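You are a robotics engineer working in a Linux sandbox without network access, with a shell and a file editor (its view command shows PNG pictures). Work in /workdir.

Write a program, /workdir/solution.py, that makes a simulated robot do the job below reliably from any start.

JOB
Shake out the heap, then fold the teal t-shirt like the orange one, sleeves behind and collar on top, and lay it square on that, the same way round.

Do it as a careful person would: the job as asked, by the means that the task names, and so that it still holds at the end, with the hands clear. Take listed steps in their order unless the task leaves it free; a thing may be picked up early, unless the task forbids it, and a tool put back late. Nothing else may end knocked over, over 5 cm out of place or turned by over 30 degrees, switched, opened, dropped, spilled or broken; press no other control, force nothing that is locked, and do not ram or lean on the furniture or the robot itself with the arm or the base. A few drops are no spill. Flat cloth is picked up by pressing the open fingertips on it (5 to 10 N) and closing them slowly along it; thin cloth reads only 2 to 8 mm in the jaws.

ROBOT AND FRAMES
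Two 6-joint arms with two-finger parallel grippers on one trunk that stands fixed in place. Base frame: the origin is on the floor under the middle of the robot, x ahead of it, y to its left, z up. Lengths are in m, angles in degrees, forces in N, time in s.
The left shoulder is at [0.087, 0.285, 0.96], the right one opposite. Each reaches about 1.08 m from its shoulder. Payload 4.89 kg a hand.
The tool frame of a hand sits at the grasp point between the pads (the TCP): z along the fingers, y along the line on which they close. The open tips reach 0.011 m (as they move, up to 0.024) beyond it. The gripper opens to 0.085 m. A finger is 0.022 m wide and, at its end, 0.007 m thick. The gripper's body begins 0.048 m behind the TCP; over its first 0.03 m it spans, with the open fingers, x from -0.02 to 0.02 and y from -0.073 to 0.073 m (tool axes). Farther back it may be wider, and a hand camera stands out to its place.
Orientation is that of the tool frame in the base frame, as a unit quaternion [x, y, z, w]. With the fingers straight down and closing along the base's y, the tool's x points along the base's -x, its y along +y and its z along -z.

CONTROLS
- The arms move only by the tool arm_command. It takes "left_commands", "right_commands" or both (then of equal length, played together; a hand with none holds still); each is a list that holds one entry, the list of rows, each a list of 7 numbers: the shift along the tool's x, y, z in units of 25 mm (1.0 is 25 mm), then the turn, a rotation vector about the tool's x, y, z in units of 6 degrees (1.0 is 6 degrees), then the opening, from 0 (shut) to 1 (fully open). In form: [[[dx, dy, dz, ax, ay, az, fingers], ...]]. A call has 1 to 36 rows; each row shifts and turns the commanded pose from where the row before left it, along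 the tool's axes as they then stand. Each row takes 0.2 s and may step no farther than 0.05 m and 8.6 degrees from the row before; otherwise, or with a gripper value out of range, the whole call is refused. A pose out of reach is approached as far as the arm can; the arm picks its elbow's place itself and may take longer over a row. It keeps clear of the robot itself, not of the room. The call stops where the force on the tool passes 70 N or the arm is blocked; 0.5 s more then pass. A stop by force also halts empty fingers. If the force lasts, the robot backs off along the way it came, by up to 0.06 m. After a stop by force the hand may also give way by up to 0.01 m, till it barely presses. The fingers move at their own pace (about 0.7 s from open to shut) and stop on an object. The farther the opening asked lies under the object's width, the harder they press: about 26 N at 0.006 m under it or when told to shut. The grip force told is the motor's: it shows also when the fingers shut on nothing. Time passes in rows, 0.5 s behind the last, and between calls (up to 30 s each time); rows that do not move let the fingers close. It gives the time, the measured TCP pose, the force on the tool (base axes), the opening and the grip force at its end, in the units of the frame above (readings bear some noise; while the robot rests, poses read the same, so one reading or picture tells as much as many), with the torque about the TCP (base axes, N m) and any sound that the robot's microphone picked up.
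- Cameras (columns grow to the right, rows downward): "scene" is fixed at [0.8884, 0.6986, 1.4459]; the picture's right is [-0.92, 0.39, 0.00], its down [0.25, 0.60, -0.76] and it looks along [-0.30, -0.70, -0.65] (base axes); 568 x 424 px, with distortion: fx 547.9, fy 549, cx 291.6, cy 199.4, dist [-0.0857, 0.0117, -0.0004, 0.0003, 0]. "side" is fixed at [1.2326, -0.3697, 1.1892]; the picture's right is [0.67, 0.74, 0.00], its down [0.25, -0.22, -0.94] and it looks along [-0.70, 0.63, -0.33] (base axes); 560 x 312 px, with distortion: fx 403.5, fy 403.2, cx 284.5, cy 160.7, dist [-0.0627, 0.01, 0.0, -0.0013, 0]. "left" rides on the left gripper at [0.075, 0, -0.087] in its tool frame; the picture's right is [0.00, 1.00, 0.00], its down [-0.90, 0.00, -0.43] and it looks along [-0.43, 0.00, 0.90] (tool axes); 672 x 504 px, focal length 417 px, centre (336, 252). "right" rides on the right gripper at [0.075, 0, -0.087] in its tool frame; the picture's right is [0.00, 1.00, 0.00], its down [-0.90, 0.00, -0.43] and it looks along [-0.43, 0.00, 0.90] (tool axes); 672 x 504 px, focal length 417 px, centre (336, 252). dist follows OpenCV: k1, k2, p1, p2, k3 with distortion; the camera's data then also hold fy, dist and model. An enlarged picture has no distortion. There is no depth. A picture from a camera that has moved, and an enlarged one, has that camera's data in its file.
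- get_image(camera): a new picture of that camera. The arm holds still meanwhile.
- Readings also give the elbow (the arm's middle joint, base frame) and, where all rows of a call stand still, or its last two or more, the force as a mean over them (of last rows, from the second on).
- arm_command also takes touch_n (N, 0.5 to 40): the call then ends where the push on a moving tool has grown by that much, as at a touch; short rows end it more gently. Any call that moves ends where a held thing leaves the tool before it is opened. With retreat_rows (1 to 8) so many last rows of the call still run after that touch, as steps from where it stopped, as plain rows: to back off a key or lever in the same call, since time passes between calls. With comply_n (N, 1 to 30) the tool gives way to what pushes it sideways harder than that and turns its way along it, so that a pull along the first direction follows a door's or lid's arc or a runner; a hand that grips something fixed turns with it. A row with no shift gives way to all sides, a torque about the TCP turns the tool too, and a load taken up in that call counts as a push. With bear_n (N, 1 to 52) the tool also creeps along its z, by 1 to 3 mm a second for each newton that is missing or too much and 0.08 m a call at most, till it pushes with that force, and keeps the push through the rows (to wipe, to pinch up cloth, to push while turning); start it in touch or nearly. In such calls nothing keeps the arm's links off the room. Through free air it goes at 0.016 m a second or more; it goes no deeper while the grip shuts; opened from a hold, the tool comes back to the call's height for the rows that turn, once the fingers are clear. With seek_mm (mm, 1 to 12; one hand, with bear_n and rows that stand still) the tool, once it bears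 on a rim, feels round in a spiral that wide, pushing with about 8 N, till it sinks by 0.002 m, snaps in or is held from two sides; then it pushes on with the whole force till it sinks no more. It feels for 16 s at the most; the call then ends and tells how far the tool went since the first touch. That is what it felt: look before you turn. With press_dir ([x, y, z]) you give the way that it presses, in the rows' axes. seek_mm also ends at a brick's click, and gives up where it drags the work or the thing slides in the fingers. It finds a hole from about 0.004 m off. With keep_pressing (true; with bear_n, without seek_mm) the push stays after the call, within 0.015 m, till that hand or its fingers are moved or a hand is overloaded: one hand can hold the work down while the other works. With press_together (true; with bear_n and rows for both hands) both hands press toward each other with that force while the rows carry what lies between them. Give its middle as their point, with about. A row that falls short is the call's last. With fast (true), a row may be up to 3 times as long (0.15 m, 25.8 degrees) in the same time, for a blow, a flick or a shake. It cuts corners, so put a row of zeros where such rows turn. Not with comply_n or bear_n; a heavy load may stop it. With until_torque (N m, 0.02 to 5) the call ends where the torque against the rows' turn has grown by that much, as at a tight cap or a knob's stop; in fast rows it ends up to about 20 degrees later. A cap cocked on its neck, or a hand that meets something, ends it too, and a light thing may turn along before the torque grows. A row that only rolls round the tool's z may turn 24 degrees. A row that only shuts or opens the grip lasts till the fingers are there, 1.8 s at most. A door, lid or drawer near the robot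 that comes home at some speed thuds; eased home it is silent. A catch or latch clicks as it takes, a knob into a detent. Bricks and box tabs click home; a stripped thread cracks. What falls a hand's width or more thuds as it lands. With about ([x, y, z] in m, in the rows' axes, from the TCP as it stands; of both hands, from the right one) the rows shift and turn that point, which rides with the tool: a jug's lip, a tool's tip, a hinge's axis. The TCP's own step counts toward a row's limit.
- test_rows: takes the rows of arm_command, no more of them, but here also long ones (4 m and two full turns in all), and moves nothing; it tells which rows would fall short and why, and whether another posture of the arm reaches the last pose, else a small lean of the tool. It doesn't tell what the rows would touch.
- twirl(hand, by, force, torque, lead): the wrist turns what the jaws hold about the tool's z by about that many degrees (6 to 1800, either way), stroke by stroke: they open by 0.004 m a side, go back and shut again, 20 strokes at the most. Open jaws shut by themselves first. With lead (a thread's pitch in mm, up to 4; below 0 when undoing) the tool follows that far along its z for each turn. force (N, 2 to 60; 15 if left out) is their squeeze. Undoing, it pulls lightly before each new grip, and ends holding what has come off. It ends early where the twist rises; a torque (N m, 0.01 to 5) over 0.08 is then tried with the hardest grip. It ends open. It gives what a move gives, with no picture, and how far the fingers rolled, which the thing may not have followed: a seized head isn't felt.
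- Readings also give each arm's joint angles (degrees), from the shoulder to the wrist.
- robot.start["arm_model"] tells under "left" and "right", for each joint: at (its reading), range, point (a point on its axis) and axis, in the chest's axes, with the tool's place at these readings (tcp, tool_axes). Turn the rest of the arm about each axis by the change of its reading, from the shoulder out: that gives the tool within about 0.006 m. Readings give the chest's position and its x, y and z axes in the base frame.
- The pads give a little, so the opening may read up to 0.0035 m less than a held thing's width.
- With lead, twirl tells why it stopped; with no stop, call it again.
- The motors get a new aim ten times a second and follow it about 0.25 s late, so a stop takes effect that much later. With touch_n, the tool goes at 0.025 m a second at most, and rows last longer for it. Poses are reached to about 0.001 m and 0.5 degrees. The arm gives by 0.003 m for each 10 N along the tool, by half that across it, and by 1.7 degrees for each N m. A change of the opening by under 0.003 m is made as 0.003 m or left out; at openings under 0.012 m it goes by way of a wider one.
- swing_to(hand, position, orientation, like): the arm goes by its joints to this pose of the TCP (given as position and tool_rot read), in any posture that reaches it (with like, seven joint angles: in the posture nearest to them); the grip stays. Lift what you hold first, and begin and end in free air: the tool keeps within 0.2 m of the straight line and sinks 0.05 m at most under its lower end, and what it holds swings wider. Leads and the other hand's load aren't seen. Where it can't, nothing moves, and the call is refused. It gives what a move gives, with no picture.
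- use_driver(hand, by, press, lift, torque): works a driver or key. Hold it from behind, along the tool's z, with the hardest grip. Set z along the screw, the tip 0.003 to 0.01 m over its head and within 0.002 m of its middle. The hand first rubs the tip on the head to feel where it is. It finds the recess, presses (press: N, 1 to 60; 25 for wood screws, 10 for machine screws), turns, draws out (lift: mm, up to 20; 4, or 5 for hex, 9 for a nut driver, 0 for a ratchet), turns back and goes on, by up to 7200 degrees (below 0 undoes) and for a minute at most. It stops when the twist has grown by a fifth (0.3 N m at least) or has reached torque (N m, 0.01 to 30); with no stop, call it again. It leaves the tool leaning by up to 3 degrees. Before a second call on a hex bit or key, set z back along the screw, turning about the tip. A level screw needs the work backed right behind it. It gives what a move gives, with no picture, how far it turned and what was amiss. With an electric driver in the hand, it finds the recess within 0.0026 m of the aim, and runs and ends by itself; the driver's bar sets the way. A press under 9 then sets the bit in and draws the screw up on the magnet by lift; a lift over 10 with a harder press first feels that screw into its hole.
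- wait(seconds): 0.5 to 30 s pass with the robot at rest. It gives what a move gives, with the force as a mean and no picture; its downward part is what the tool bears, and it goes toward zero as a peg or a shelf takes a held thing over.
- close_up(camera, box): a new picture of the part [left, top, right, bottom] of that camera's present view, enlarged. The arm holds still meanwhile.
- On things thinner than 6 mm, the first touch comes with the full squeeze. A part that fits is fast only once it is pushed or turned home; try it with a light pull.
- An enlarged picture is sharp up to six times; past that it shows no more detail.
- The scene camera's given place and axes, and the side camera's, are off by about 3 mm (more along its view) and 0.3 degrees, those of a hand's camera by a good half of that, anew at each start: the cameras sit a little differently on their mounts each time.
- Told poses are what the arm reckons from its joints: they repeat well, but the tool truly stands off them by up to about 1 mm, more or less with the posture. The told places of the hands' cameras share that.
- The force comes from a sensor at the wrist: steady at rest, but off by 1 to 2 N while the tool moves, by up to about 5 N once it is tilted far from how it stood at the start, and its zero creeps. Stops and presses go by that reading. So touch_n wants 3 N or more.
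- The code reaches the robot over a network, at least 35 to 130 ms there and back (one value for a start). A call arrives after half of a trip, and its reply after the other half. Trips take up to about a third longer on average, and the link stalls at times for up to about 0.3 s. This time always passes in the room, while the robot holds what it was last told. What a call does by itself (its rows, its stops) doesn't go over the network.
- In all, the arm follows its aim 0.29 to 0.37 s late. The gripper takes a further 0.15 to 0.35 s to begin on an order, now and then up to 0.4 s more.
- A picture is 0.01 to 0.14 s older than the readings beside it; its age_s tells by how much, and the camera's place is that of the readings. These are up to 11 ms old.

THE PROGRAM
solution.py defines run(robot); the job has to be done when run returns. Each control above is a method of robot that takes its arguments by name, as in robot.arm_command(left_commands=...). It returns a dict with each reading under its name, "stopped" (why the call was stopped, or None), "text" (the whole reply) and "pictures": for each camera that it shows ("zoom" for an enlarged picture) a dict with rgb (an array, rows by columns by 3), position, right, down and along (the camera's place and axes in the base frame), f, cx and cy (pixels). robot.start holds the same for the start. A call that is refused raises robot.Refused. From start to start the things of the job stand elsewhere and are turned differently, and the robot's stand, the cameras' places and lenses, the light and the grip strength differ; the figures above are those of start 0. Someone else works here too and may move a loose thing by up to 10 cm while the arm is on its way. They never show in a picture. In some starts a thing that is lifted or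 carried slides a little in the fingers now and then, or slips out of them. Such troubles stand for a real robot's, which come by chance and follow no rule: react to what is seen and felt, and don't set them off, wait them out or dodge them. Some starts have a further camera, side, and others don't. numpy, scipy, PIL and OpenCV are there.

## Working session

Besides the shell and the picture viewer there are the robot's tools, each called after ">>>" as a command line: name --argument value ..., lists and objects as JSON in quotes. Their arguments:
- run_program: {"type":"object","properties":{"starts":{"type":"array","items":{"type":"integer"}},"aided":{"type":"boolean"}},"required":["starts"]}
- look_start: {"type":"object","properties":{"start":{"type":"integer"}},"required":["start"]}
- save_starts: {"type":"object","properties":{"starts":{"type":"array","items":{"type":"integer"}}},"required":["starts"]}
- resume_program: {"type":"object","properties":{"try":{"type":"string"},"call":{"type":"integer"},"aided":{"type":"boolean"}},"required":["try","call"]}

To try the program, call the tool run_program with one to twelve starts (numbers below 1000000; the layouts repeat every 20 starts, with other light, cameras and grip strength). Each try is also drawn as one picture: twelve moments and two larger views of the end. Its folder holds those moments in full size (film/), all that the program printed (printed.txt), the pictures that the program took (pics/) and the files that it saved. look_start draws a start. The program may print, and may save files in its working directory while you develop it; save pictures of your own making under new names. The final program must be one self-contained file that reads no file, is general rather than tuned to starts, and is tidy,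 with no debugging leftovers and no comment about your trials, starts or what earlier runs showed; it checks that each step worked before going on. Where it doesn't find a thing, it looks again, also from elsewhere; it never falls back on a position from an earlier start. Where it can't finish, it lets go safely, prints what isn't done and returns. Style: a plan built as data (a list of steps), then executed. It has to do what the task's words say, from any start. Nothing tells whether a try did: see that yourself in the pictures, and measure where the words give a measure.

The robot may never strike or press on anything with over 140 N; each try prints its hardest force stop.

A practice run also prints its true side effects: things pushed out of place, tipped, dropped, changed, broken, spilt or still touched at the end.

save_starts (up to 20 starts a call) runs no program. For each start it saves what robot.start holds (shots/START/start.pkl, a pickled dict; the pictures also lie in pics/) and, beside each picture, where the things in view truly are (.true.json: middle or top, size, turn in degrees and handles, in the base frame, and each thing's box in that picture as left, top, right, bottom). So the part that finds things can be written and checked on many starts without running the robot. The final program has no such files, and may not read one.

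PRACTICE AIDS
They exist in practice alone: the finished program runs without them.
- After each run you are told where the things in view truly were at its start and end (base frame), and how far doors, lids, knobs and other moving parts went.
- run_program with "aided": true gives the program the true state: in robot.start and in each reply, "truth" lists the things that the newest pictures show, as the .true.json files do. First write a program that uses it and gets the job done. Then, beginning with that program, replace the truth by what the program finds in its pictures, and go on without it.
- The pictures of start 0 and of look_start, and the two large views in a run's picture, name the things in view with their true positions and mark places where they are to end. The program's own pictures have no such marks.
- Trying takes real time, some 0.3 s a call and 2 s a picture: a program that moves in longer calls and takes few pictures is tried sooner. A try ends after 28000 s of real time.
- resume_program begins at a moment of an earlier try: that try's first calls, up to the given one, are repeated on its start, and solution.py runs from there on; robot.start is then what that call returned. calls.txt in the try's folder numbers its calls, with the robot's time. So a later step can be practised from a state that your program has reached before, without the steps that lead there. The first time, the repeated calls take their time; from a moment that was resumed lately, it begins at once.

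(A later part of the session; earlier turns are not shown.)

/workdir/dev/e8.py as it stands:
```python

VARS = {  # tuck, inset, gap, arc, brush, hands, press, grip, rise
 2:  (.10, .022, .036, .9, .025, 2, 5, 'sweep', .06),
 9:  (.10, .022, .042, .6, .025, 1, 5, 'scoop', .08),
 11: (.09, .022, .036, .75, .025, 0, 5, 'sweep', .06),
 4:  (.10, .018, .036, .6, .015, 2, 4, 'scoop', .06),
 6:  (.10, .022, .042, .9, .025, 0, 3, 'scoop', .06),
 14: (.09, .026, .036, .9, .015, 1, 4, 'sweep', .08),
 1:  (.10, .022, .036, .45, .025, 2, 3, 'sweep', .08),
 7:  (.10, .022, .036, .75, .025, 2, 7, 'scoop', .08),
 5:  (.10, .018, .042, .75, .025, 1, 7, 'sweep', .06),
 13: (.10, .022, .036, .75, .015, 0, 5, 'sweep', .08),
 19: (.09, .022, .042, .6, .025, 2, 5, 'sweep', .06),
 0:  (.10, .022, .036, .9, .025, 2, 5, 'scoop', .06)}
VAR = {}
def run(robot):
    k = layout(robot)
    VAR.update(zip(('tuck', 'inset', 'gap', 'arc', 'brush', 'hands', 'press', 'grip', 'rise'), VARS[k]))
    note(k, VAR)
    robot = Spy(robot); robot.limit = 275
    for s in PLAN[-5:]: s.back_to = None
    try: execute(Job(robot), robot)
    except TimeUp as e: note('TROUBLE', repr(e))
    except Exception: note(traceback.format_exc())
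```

View /workdir/mine/m.png

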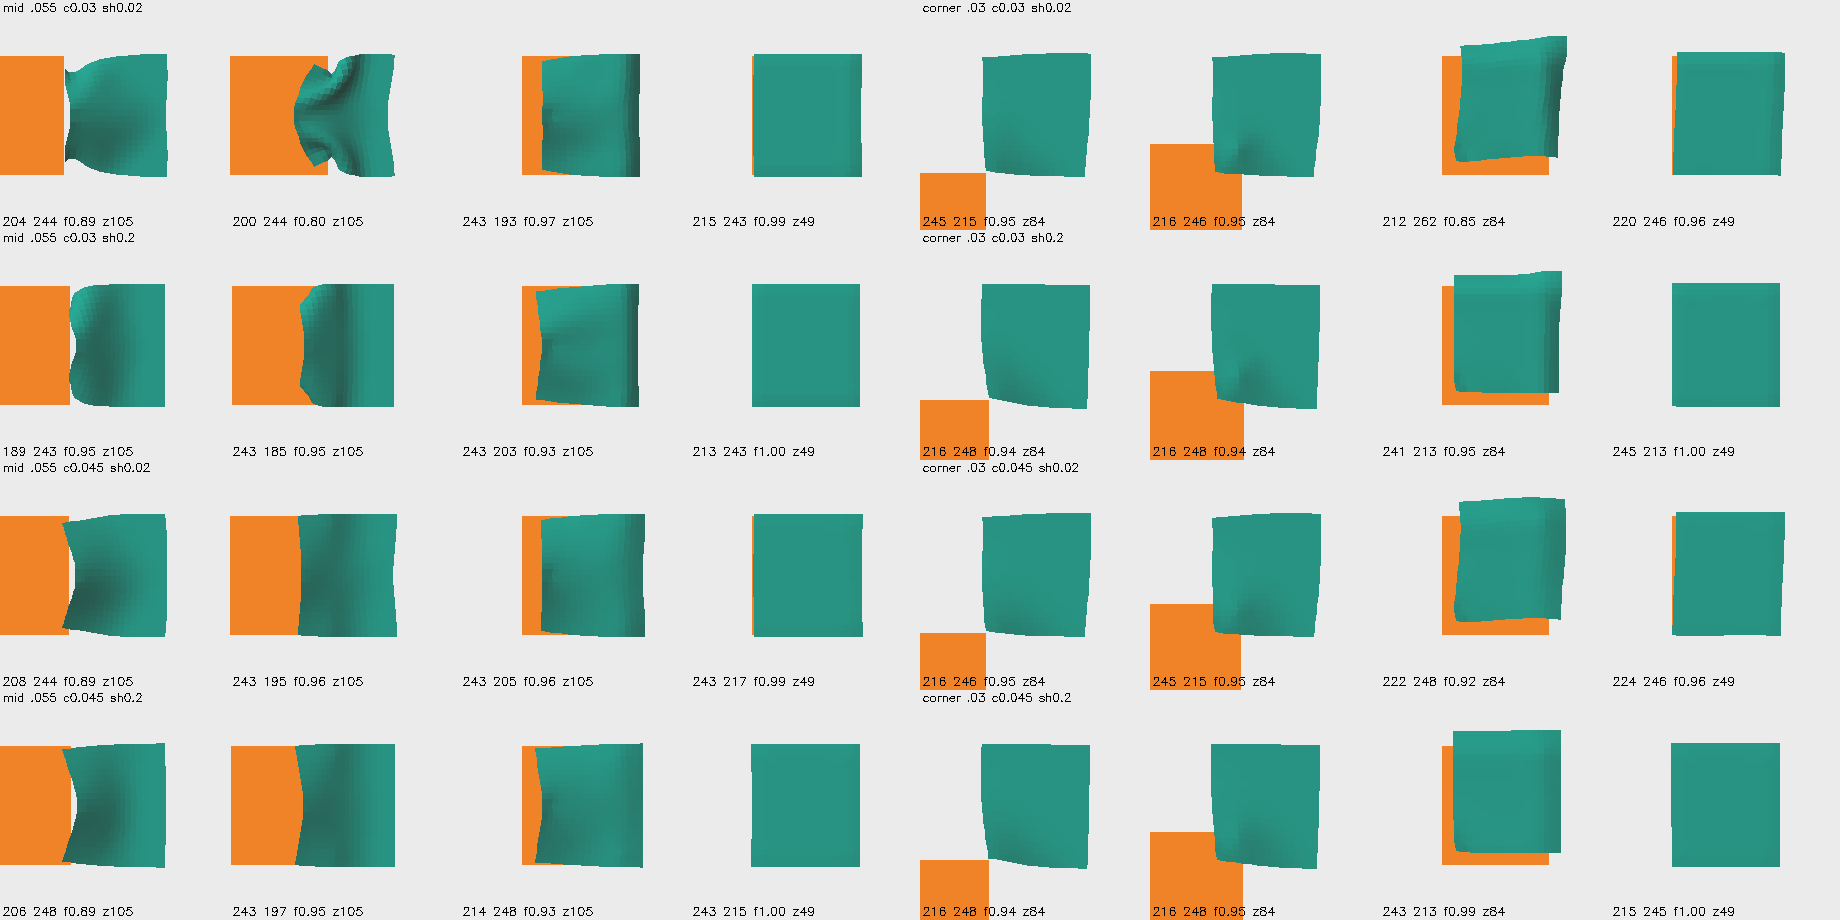

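```bash
cd /workdir; wc -l dev/core.py dev/job.py dev/hooks.py dev/e8.py; cat dev/core.py
```

```text
  433 dev/core.py
  533 dev/job.py
   38 dev/hooks.py
   24 dev/e8.py
 1028 total
"""Shake out the heaped teal t-shirt, fold it like the orange one and lay it square on that."""
from contextlib import suppress
from dataclasses import dataclass
from typing import Callable

import cv2
import numpy as np
from scipy import ndimage
from scipy.interpolate import CubicHermiteSpline
from scipy.spatial.transform import Rotation

# ------------------------------------------------------------------ the robot

HANDS = ('left', 'right')
OTHER = {'left': 'right', 'right': 'left'}
ARM_BASE = {'left': np.array([0.06, 0.42]), 'right': np.array([0.06, -0.42])}
SHOULDER_Z, ARM_OFFSET, ARM_SPAN, WRIST_LINK, TOOL_LENGTH = 0.96, 0.134, 0.808, 0.10, 0.242
CAMERA_IN_TOOL = np.array([0.075, 0.0, -0.087])
FINGERS_DOWN = np.diag([-1.0, 1.0, -1.0])
OPEN, THINNEST_HOLD = 0.085, 0.0007
KEEP = np.nan


class Trouble(Exception):
    """A step did not work; the text says what was seen or felt."""


class Missed(Trouble):
    """The fingers took no hold, so the cloth lies as it lay."""


def unit(angle):
    return np.array([np.cos(np.radians(angle)), np.sin(np.radians(angle))])


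def angle_of(vector):
    return np.degrees(np.arctan2(vector[1], vector[0]))


def wrap(angle, period=360.0):
    return (angle + period / 2) % period - period / 2


def heading(hand, xy):
    return angle_of(np.asarray(xy[:2]) - ARM_BASE[hand])


def pose(xy=(KEEP, KEEP), z=KEEP, yaw=KEEP, lean=(KEEP, KEEP), gap=KEEP):
    """A hand's pose as one vector; what is left out stays as it is.

    yaw: turn about the vertical (at 0 the fingers close along y); lean: a level vector, in
    degrees, toward which the fingers are then tipped; gap: the opening in m.
    """
    return np.array([xy[0], xy[1], z, yaw, lean[0], lean[1], gap], float)


def axes_of(p):
    tip = Rotation.from_rotvec([p[5], -p[4], 0], degrees=True)
    return (tip * Rotation.from_euler('z', p[3], degrees=True)).as_matrix() @ FINGERS_DOWN


def in_reach(hand, p):
    along = axes_of(p)[:, 2]
    wrist = p[:3] - TOOL_LENGTH * along
    level = wrist[:2] - ARM_BASE[hand]
    distance = max(np.linalg.norm(level), ARM_OFFSET)
    aside = np.degrees(np.arcsin(ARM_OFFSET / distance)) * (1 if hand == 'left' else -1)
    link = np.array([-along[2], along[:2] @ unit(angle_of(level) + aside)])
    joint = np.array([np.sqrt(distance ** 2 - ARM_OFFSET ** 2), wrist[2] - SHOULDER_Z])
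    return np.linalg.norm(joint - WRIST_LINK * link / np.linalg.norm(link)) <= ARM_SPAN


def leaned_to_reach(hand, p):
    """The pose, tipped away from the arm's base as little as is needed to get there; failing that, nearer."""
    q, away = p.copy(), unit(heading(hand, p))
    while not in_reach(hand, q) and np.linalg.norm(q[4:6]) < (88 if p[2] > SHOULDER_Z else 50):
        q[4:6] += 2 * away
    while not in_reach(hand, q) and (q[:2] - ARM_BASE[hand]) @ away > 0.3:
        q[:2] -= 0.005 * away
    return q


def tip_depth(p):
    """How far the lowest fingertip corner lies under the TCP."""
    up = np.abs(axes_of(p)[2])
    return up @ [0.011, p[6] / 2 + 0.007, 0.024 - 0.013 * (p[6] / OPEN) ** 2]


class Arms:
    """Moves the hands along waypoints given in the base frame."""

    def __init__(self, robot):
        self.robot = robot
        self.readings = robot.start
        self.gap = self.gaps_as_read()
        self.yaw = {h: 0.0 for h in HANDS}      # within half a turn of how far each wrist is wound

    def opening(self, hand):
        return self.readings[hand + '_opening']

    def gaps_as_read(self):
        return {h: min(self.opening(h), OPEN) if self.opening(h) > 0.015 else 0.0 for h in HANDS}

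    def holds(self, hand):
        return self.gap[hand] == 0 and self.opening(hand) >= THINNEST_HOLD

    def now(self, hand):
        at = np.array(self.readings[hand + '_position'])
        axes = Rotation.from_quat(self.readings[hand + '_tool_rot']).as_matrix()
        lean = np.degrees(np.arccos(np.clip(-axes[2, 2], -1, 1))) * unit(angle_of(axes[:, 2]))
        upright = (axes_of(pose(yaw=0, lean=lean)) @ FINGERS_DOWN).T @ axes
        yaw = self.yaw[hand] + wrap(angle_of(-upright[:, 0]) - self.yaw[hand])
        return pose(at, at[2], yaw, lean, self.gap[hand])

    def move(self, paths, step=0.048, **options):
        """Runs each hand's waypoints, leg by leg together.

        step: the length of a row, for all legs or for each; one over 5 cm makes it a fast move.
        """
        legs = max(len(path) for path in paths.values())
        steps = np.broadcast_to(step, legs)
        fast = steps.max() > 0.05
        tracks = {h: [self.now(h)] for h in paths}
        for leg, step in enumerate(steps):
            goals, rows = {}, 1
            for hand, path in paths.items():
                here, goal = tracks[hand][-1], path[min(leg, len(path) - 1)]
                goal = np.where(np.isnan(goal), here, goal)
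                goals[hand] = goal = goal if 'bear_n' in options else leaned_to_reach(hand, goal)
                change = goal - here
                turn = abs(change[3]) + np.linalg.norm(change[4:6])
                rows = max(rows, np.linalg.norm(change[:3]) / step, turn / (22 if step > 0.05 else 8.3))
            for hand, track in tracks.items():
                track += list(np.linspace(track[-1], goals[hand], int(np.ceil(rows - 1e-6)) + 1)[1:])
        commands = {h + '_commands': self.rows(track) for h, track in tracks.items()}
        if fast:
            options['fast'] = True
        for first in range(0, len(tracks[hand]) - 1, 36):
            part = {name: [rows[first:first + 36]] for name, rows in commands.items()}
            self.readings = self.robot.arm_command(**part, **options)
            short = 0.0
            for hand, track in tracks.items():
                goal = track[first:first + 37][-1]
                self.yaw[hand] = (track[first][3] + goal[3]) / 2
                short = max(short, np.linalg.norm(self.now(hand)[:3] - goal[:3]))
            if short > 0.008 and 'touch_n' not in options: note('    short', round(short, 3), self.readings['text'][-300:].replace('\n', ' / '))
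            if 'touch_n' not in options and (self.readings['stopped'] or short > 0.04):
                self.gap = self.gaps_as_read()
                raise Trouble(self.readings['stopped'] or 'a hand did not get where it was sent')
        for hand, track in tracks.items():
            self.gap[hand] = track[-1][6]

    @staticmethod
    def rows(track):
        rows = []
        for a, b in zip(track, track[1:]):
            back = axes_of(a).T
            turn = Rotation.from_matrix(back @ axes_of(b)).as_rotvec(degrees=True)
            row = [*back @ (b[:3] - a[:3]) / 0.025, *turn / 6, np.clip(b[6] / OPEN, 0, 1)]
            rows.append([round(float(x), 5) for x in row])
        return rows

    def picture(self, camera):
        return self.robot.get_image(camera=camera)['pictures'][camera]


# ------------------------------------------------------------------ pictures

CELL = 0.002
MAP_X, MAP_Y = np.arange(0.44, 1.30, CELL), np.arange(-0.34, 0.96, CELL)


def channels(picture):
    return np.moveaxis(cv2.GaussianBlur(picture['rgb'], (3, 3), 0).astype(np.float32) + 2, -1, 0)


def teal_pixels(picture):
    r, g, b = channels(picture)
    return (g > 1.27 * r) & (b > 0.97 * r) & (b > 0.58 * g) & (b < 1.06 * g)


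def orange_pixels(picture):
    r, g, b = channels(picture)
    return (r > 1.3 * g) & (g > 1.4 * b) & (r > 50)


def largest_patch(mask):
    """The largest connected patch, its holes filled."""
    clean = cv2.morphologyEx(mask.astype(np.uint8), cv2.MORPH_OPEN, np.ones((3, 3), np.uint8))
    clean = cv2.morphologyEx(clean, cv2.MORPH_CLOSE, np.ones((3, 3), np.uint8))
    outlines = cv2.findContours(clean, cv2.RETR_EXTERNAL, cv2.CHAIN_APPROX_NONE)[0]
    patch = np.zeros(mask.shape, np.uint8)
    if outlines:
        cv2.drawContours(patch, [max(outlines, key=cv2.contourArea)], 0, 1, cv2.FILLED)
    return patch > 0


def print_pixels(picture, cloth):
    """The chest print: light spots that the cloth surrounds."""
    patch = largest_patch(cloth)
    if not patch.any():
        return patch
    green = channels(picture)[1]
    return patch & ~cloth & (green > 1.2 * np.median(green[patch]))


def sample(picture, mask, points):
    """The mask's value where the picture shows each of the points."""
    ray = points - picture['position']
    depth = np.maximum(ray @ picture['along'], 1e-6)
    x, y = ray @ picture['right'] / depth, ray @ picture['down'] / depth
    k1, k2 = picture['dist'][:2] if 'dist' in picture else (0, 0)
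    r2 = np.minimum(x * x + y * y, 2)
    bend = 1 + k1 * r2 + k2 * r2 * r2
    col = np.floor(picture['cx'] + picture['f'] * x * bend).astype(int)
    row = np.floor(picture['cy'] + picture.get('fy', picture['f']) * y * bend).astype(int)
    inside = (col >= 0) & (col < mask.shape[1]) & (row >= 0) & (row < mask.shape[0])
    return inside & mask[np.where(inside, row, 0), np.where(inside, col, 0)]


def map_of(picture, mask, z):
    """A picture's mask as seen from straight above, for things at the height z."""
    return sample(picture, mask, np.stack(np.broadcast_arrays(MAP_X[:, None], MAP_Y[None], z), -1))


def points_of(top_view):
    rows, cols = np.nonzero(top_view)
    return np.stack([MAP_X[rows], MAP_Y[cols]], 1)


def lowest_tip(pictures, holder):
    """Where hanging cloth can be taken just above its lowest point, from its silhouettes.

    One picture gives no depth, so the cloth is then taken to hang straight under its holder.
    """
    span = np.arange(-0.18, 0.18, 0.006)
    heights = np.arange(holder[2] - 0.66, holder[2] - 0.12, 0.006)
    points = np.stack(np.meshgrid(holder[0] + span, holder[1] + span, heights), -1).reshape(-1, 3)
    if len(pictures) == 1:
        points = points[np.abs((points - holder)[:, :2] @ unit(angle_of(pictures[0]['along']))) < 0.01]
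    for picture in pictures:
        points = points[sample(picture, largest_patch(teal_pixels(picture)), points)]
    if len(points) < 30:
        raise Trouble('no cloth hangs from the hand')
    bottom = np.sort(points[:, 2])[2]
    end = points[points[:, 2] <= bottom + 0.007]
    end = end[np.argmin(np.linalg.norm(end - np.median(end, 0), axis=1))]
    near = (np.linalg.norm(points[:, :2] - end[:2], axis=1) < 0.03) & (points[:, 2] < bottom + 0.025)
    return np.append(points[near, :2].mean(0), bottom + 0.022)


# ------------------------------------------------------------------ shapes on the table

# The shirt's pattern: u runs across from its middle, v down from the tips of its collar.
COLLAR, CUFF, HEM = np.array([0.059, 0.0]), np.array([0.270, 0.118]), np.array([0.167, 0.475])
# Its edge from corner to corner: how far along (and how much that may vary), how sharp a bend (and ditto).
CUFF_TO_ARMPIT = [(0.10, 0.013, 72, 15), (0.042, 0.016, -65, 20)]
CUFF_TO_COLLAR = [(-0.238, 0.018, 40, 14), (-0.06, 0.02, -10, 6), (-0.06, 0.02, 38, 16)]
ARMPIT_TO_HEM = [(0.27, 0.02, 80, 15)]
NEAR, FAR = -1, 1


@dataclass
class Lie:
    """Where the pattern lies: the top of its collar, the direction of its hem, and which side counts as u > 0."""
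    origin: np.ndarray
    turn: float
    side: int = FAR

    @classmethod
    def through(cls, origin, uv, xy, side):
        """The lie with this origin in which the pattern's point uv lies toward xy."""
        return cls(origin, angle_of(xy - origin) - side * angle_of(uv[::-1]), side)

    def direction(self, uv):
        return np.asarray(uv) @ np.array([self.side * unit(self.turn + 90), unit(self.turn)])

    def place(self, uv):
        return self.origin + self.direction(uv)

    def in_pattern(self, xy):
        return (np.asarray(xy) - self.origin) @ self.direction(np.eye(2)).T


@dataclass
class Box:
    """The rectangle round a folded shirt; ahead is the direction of its collar end."""
    middle: np.ndarray
    ahead: float
    length: float
    width: float

    @classmethod
    def around(cls, points, roughly_ahead):
        def at(ahead):
            axes = np.array([unit(ahead), unit(ahead + 90)])
            low, high = np.percentile(points @ axes.T, [0.2, 99.8], axis=0)
            return cls((low + high) / 2 @ axes, ahead, *(high - low + CELL))
        return min((at(roughly_ahead + turn) for turn in np.arange(-40, 40.1, 0.5)), key=lambda b: b.length * b.width)

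    def place(self, along, across=0.0):
        return self.middle + along * unit(self.ahead) + across * unit(self.ahead + 90)

    def lie(self):
        return Lie(self.place(self.length / 2), self.ahead + 180)


class Outline:
    """A cloth's edge as a ring of evenly spaced points; on the given side it runs from the collar to the hem."""

    def __init__(self, cloth, side):
        cells = max(cv2.findContours(cloth.astype(np.uint8), cv2.RETR_EXTERNAL, cv2.CHAIN_APPROX_NONE)[0], key=len)[:, 0]
        ring = np.stack([MAP_X[cells[:, 1]], MAP_Y[cells[:, 0]]], 1)[::-side]
        ring = ndimage.gaussian_filter1d(ring, 1.0, 0, mode='wrap')
        run = np.append(0, np.cumsum(np.linalg.norm(np.diff(ring, axis=0), axis=1)))
        self.points = np.stack([np.interp(np.arange(0, run[-1], CELL), run, c) for c in ring.T], 1)
        ahead = angle_of((np.roll(self.points, -9, 0) - self.points).T)
        self.bend = side * wrap(np.roll(ahead, 9) - ahead)
        self.side = side

    def at(self, index, further=0.0):
        return self.points[np.round(np.asarray(index) + further / CELL).astype(int) % len(self.points)]

    def inside(self, index, further, depth):
        along = self.at(index, further + 0.02) - self.at(index, further - 0.02)
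        return self.at(index, further) + depth * unit(angle_of(along) - 90 * self.side)

    def corners(self):
        return np.nonzero((self.bend == ndimage.maximum_filter1d(self.bend, 15, mode='wrap')) & (self.bend > 40))[0]

    def follow(self, start, legs):
        """Finds corner after corner of the pattern's edge; returns their indices and how badly they fit."""
        found, misfit = [], 0.0
        for length, give, bend, sway in legs:
            run = np.arange(max(abs(length) - 2.5 * give, 0.014), abs(length) + 2.5 * give, CELL)
            index = start + np.round(np.sign(length) * run / CELL).astype(int)
            sharpness = self.bend[index % len(self.bend)] / bend
            detour = run - np.linalg.norm(self.at(index) - self.at(start), axis=1)
            cost = (((run - abs(length)) / give) ** 2 + (np.maximum(1 - sharpness, 0) * bend / sway) ** 2
                    + (detour / (0.002 + 0.03 * abs(length))) ** 2 + 1 - sharpness)
            start = index[cost.argmin()]
            found.append(start)
            misfit += min(cost.min(), 9)
        return found, misfit


class Sleeve:
    """One side of the shirt, traced along the outline from a corner that is taken for the top of its cuff."""

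    def __init__(self, outline, cuff):
        self.outline, self.cuff = outline, cuff
        (_, armpit), under = outline.follow(cuff, CUFF_TO_ARMPIT)
        (self.neck, _, across), over = outline.follow(cuff, CUFF_TO_COLLAR)
        (self.hem,), self.hem_misfit = outline.follow(armpit, ARMPIT_TO_HEM)
        corner = min(((outline.bend[cuff] - 80) / 15) ** 2, 9)
        crooked = 0.12 - np.linalg.norm(outline.at(cuff, -0.12) - outline.at(cuff))
        self.cuff_misfit = corner + under + min((crooked / 0.006) ** 2, 9)
        self.misfit = corner + under + over
        self.lie = Lie.through(outline.at([self.neck, across]).mean(0), CUFF, outline.at(cuff), outline.side)

    def shoulder_spot(self, u):
        """Where to pinch the shoulder, that far from the shirt's middle."""
        edge = self.outline.at(np.interp(u, (COLLAR[0], CUFF[0]), (self.neck, self.cuff)))
        return edge + self.lie.direction((0, 0.022))

    def lies_flat(self):
        """Whether the side runs straight down to a square hem; the lie is then set by that corner."""
        lie = Lie.through(self.lie.origin, HEM, self.outline.at(self.hem), self.lie.side)
        hem = lie.in_pattern(self.outline.at(self.hem, np.arange(0.008, 0.22, CELL)))[:, 1]
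        note('    flat', round(self.hem_misfit, 1), np.round([hem[0], np.ptp(hem[:50]), np.ptp(hem)], 3))
        flat = self.hem_misfit < 3 and hem[0] > HEM[1] - 0.025 and np.ptp(hem[:50]) < 0.015 and np.ptp(hem) < 0.028
        if flat:
            self.lie = lie
        return flat


class View:
    """A cloth as seen from straight above."""

    def __init__(self, picture, colour, z):
        pixels = colour(picture)
        self.cloth = largest_patch(map_of(picture, pixels, z))
        self.area = self.cloth.sum() * CELL ** 2
        self.points = points_of(self.cloth)
        self.chest_print = points_of(map_of(picture, print_pixels(picture, pixels), z) & self.cloth)

    @property
    def face_up(self):
        return len(self.chest_print) * CELL ** 2 > 0.001

    def sleeves(self, side):
        outline = Outline(self.cloth, side)
        return [Sleeve(outline, corner) for corner in outline.corners()]

    def free_sleeve(self, side, hem_toward):
        """The sleeve that shows best in the outline, of a shirt whose hem lies roughly that way; or None."""
        sleeves = [s for s in self.sleeves(side) if s.misfit < 12 and abs(wrap(s.lie.turn - hem_toward)) <= 45]
        return min(sleeves, key=lambda s: s.misfit, default=None)

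    def cuff_spot(self, least_x):
        """A spot beyond that x close to the corner that looks most like a cuff, and the edge's direction there; or None."""
        for sleeve in sorted(self.sleeves(NEAR) + self.sleeves(FAR), key=lambda s: s.cuff_misfit):
            spot, on = (sleeve.outline.inside(sleeve.cuff, back, 0.022) for back in (-0.07, -0.06))
            if spot[0] > least_x:
                return spot, angle_of(on - spot)
        return None

    def outermost(self, near, outward, within):
        """The cloth's outermost point in a direction, close to where a corner is expected."""
        points = self.points[np.linalg.norm(self.points - near, axis=1) < within]
        if len(points) < 20:
            raise Trouble('a corner of the shirt is not where its outline puts it')
        out = points @ outward
        return points[out > out.max() - 0.003].mean(0)

    def innermost(self, least_x):
        """The point that lies deepest inside the part of the cloth beyond that x."""
        depth = ndimage.distance_transform_edt(self.cloth & (MAP_X[:, None] > least_x))
        return points_of(depth == depth.max())[0]

    def extent(self, lie, axis, at):
        """The cloth's least and greatest u (axis 0) or v (axis 1) where the other one is near at."""
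        uv = lie.in_pattern(self.points)
        band = uv[np.abs(uv[:, 1 - axis] - at) < 0.008, axis]
        if len(band) < 20:
            raise Trouble('a part of the shirt is not where it was laid')
        return np.array([band.min(), band.max()])

    def folded_box(self):
        """The box of a folded shirt that lies face up: its print sits away from the collar."""
        if not self.face_up:
            raise Trouble('the folded shirt shows no print')
        return Box.around(self.points, angle_of(self.points.mean(0) - self.chest_print.mean(0)))
```

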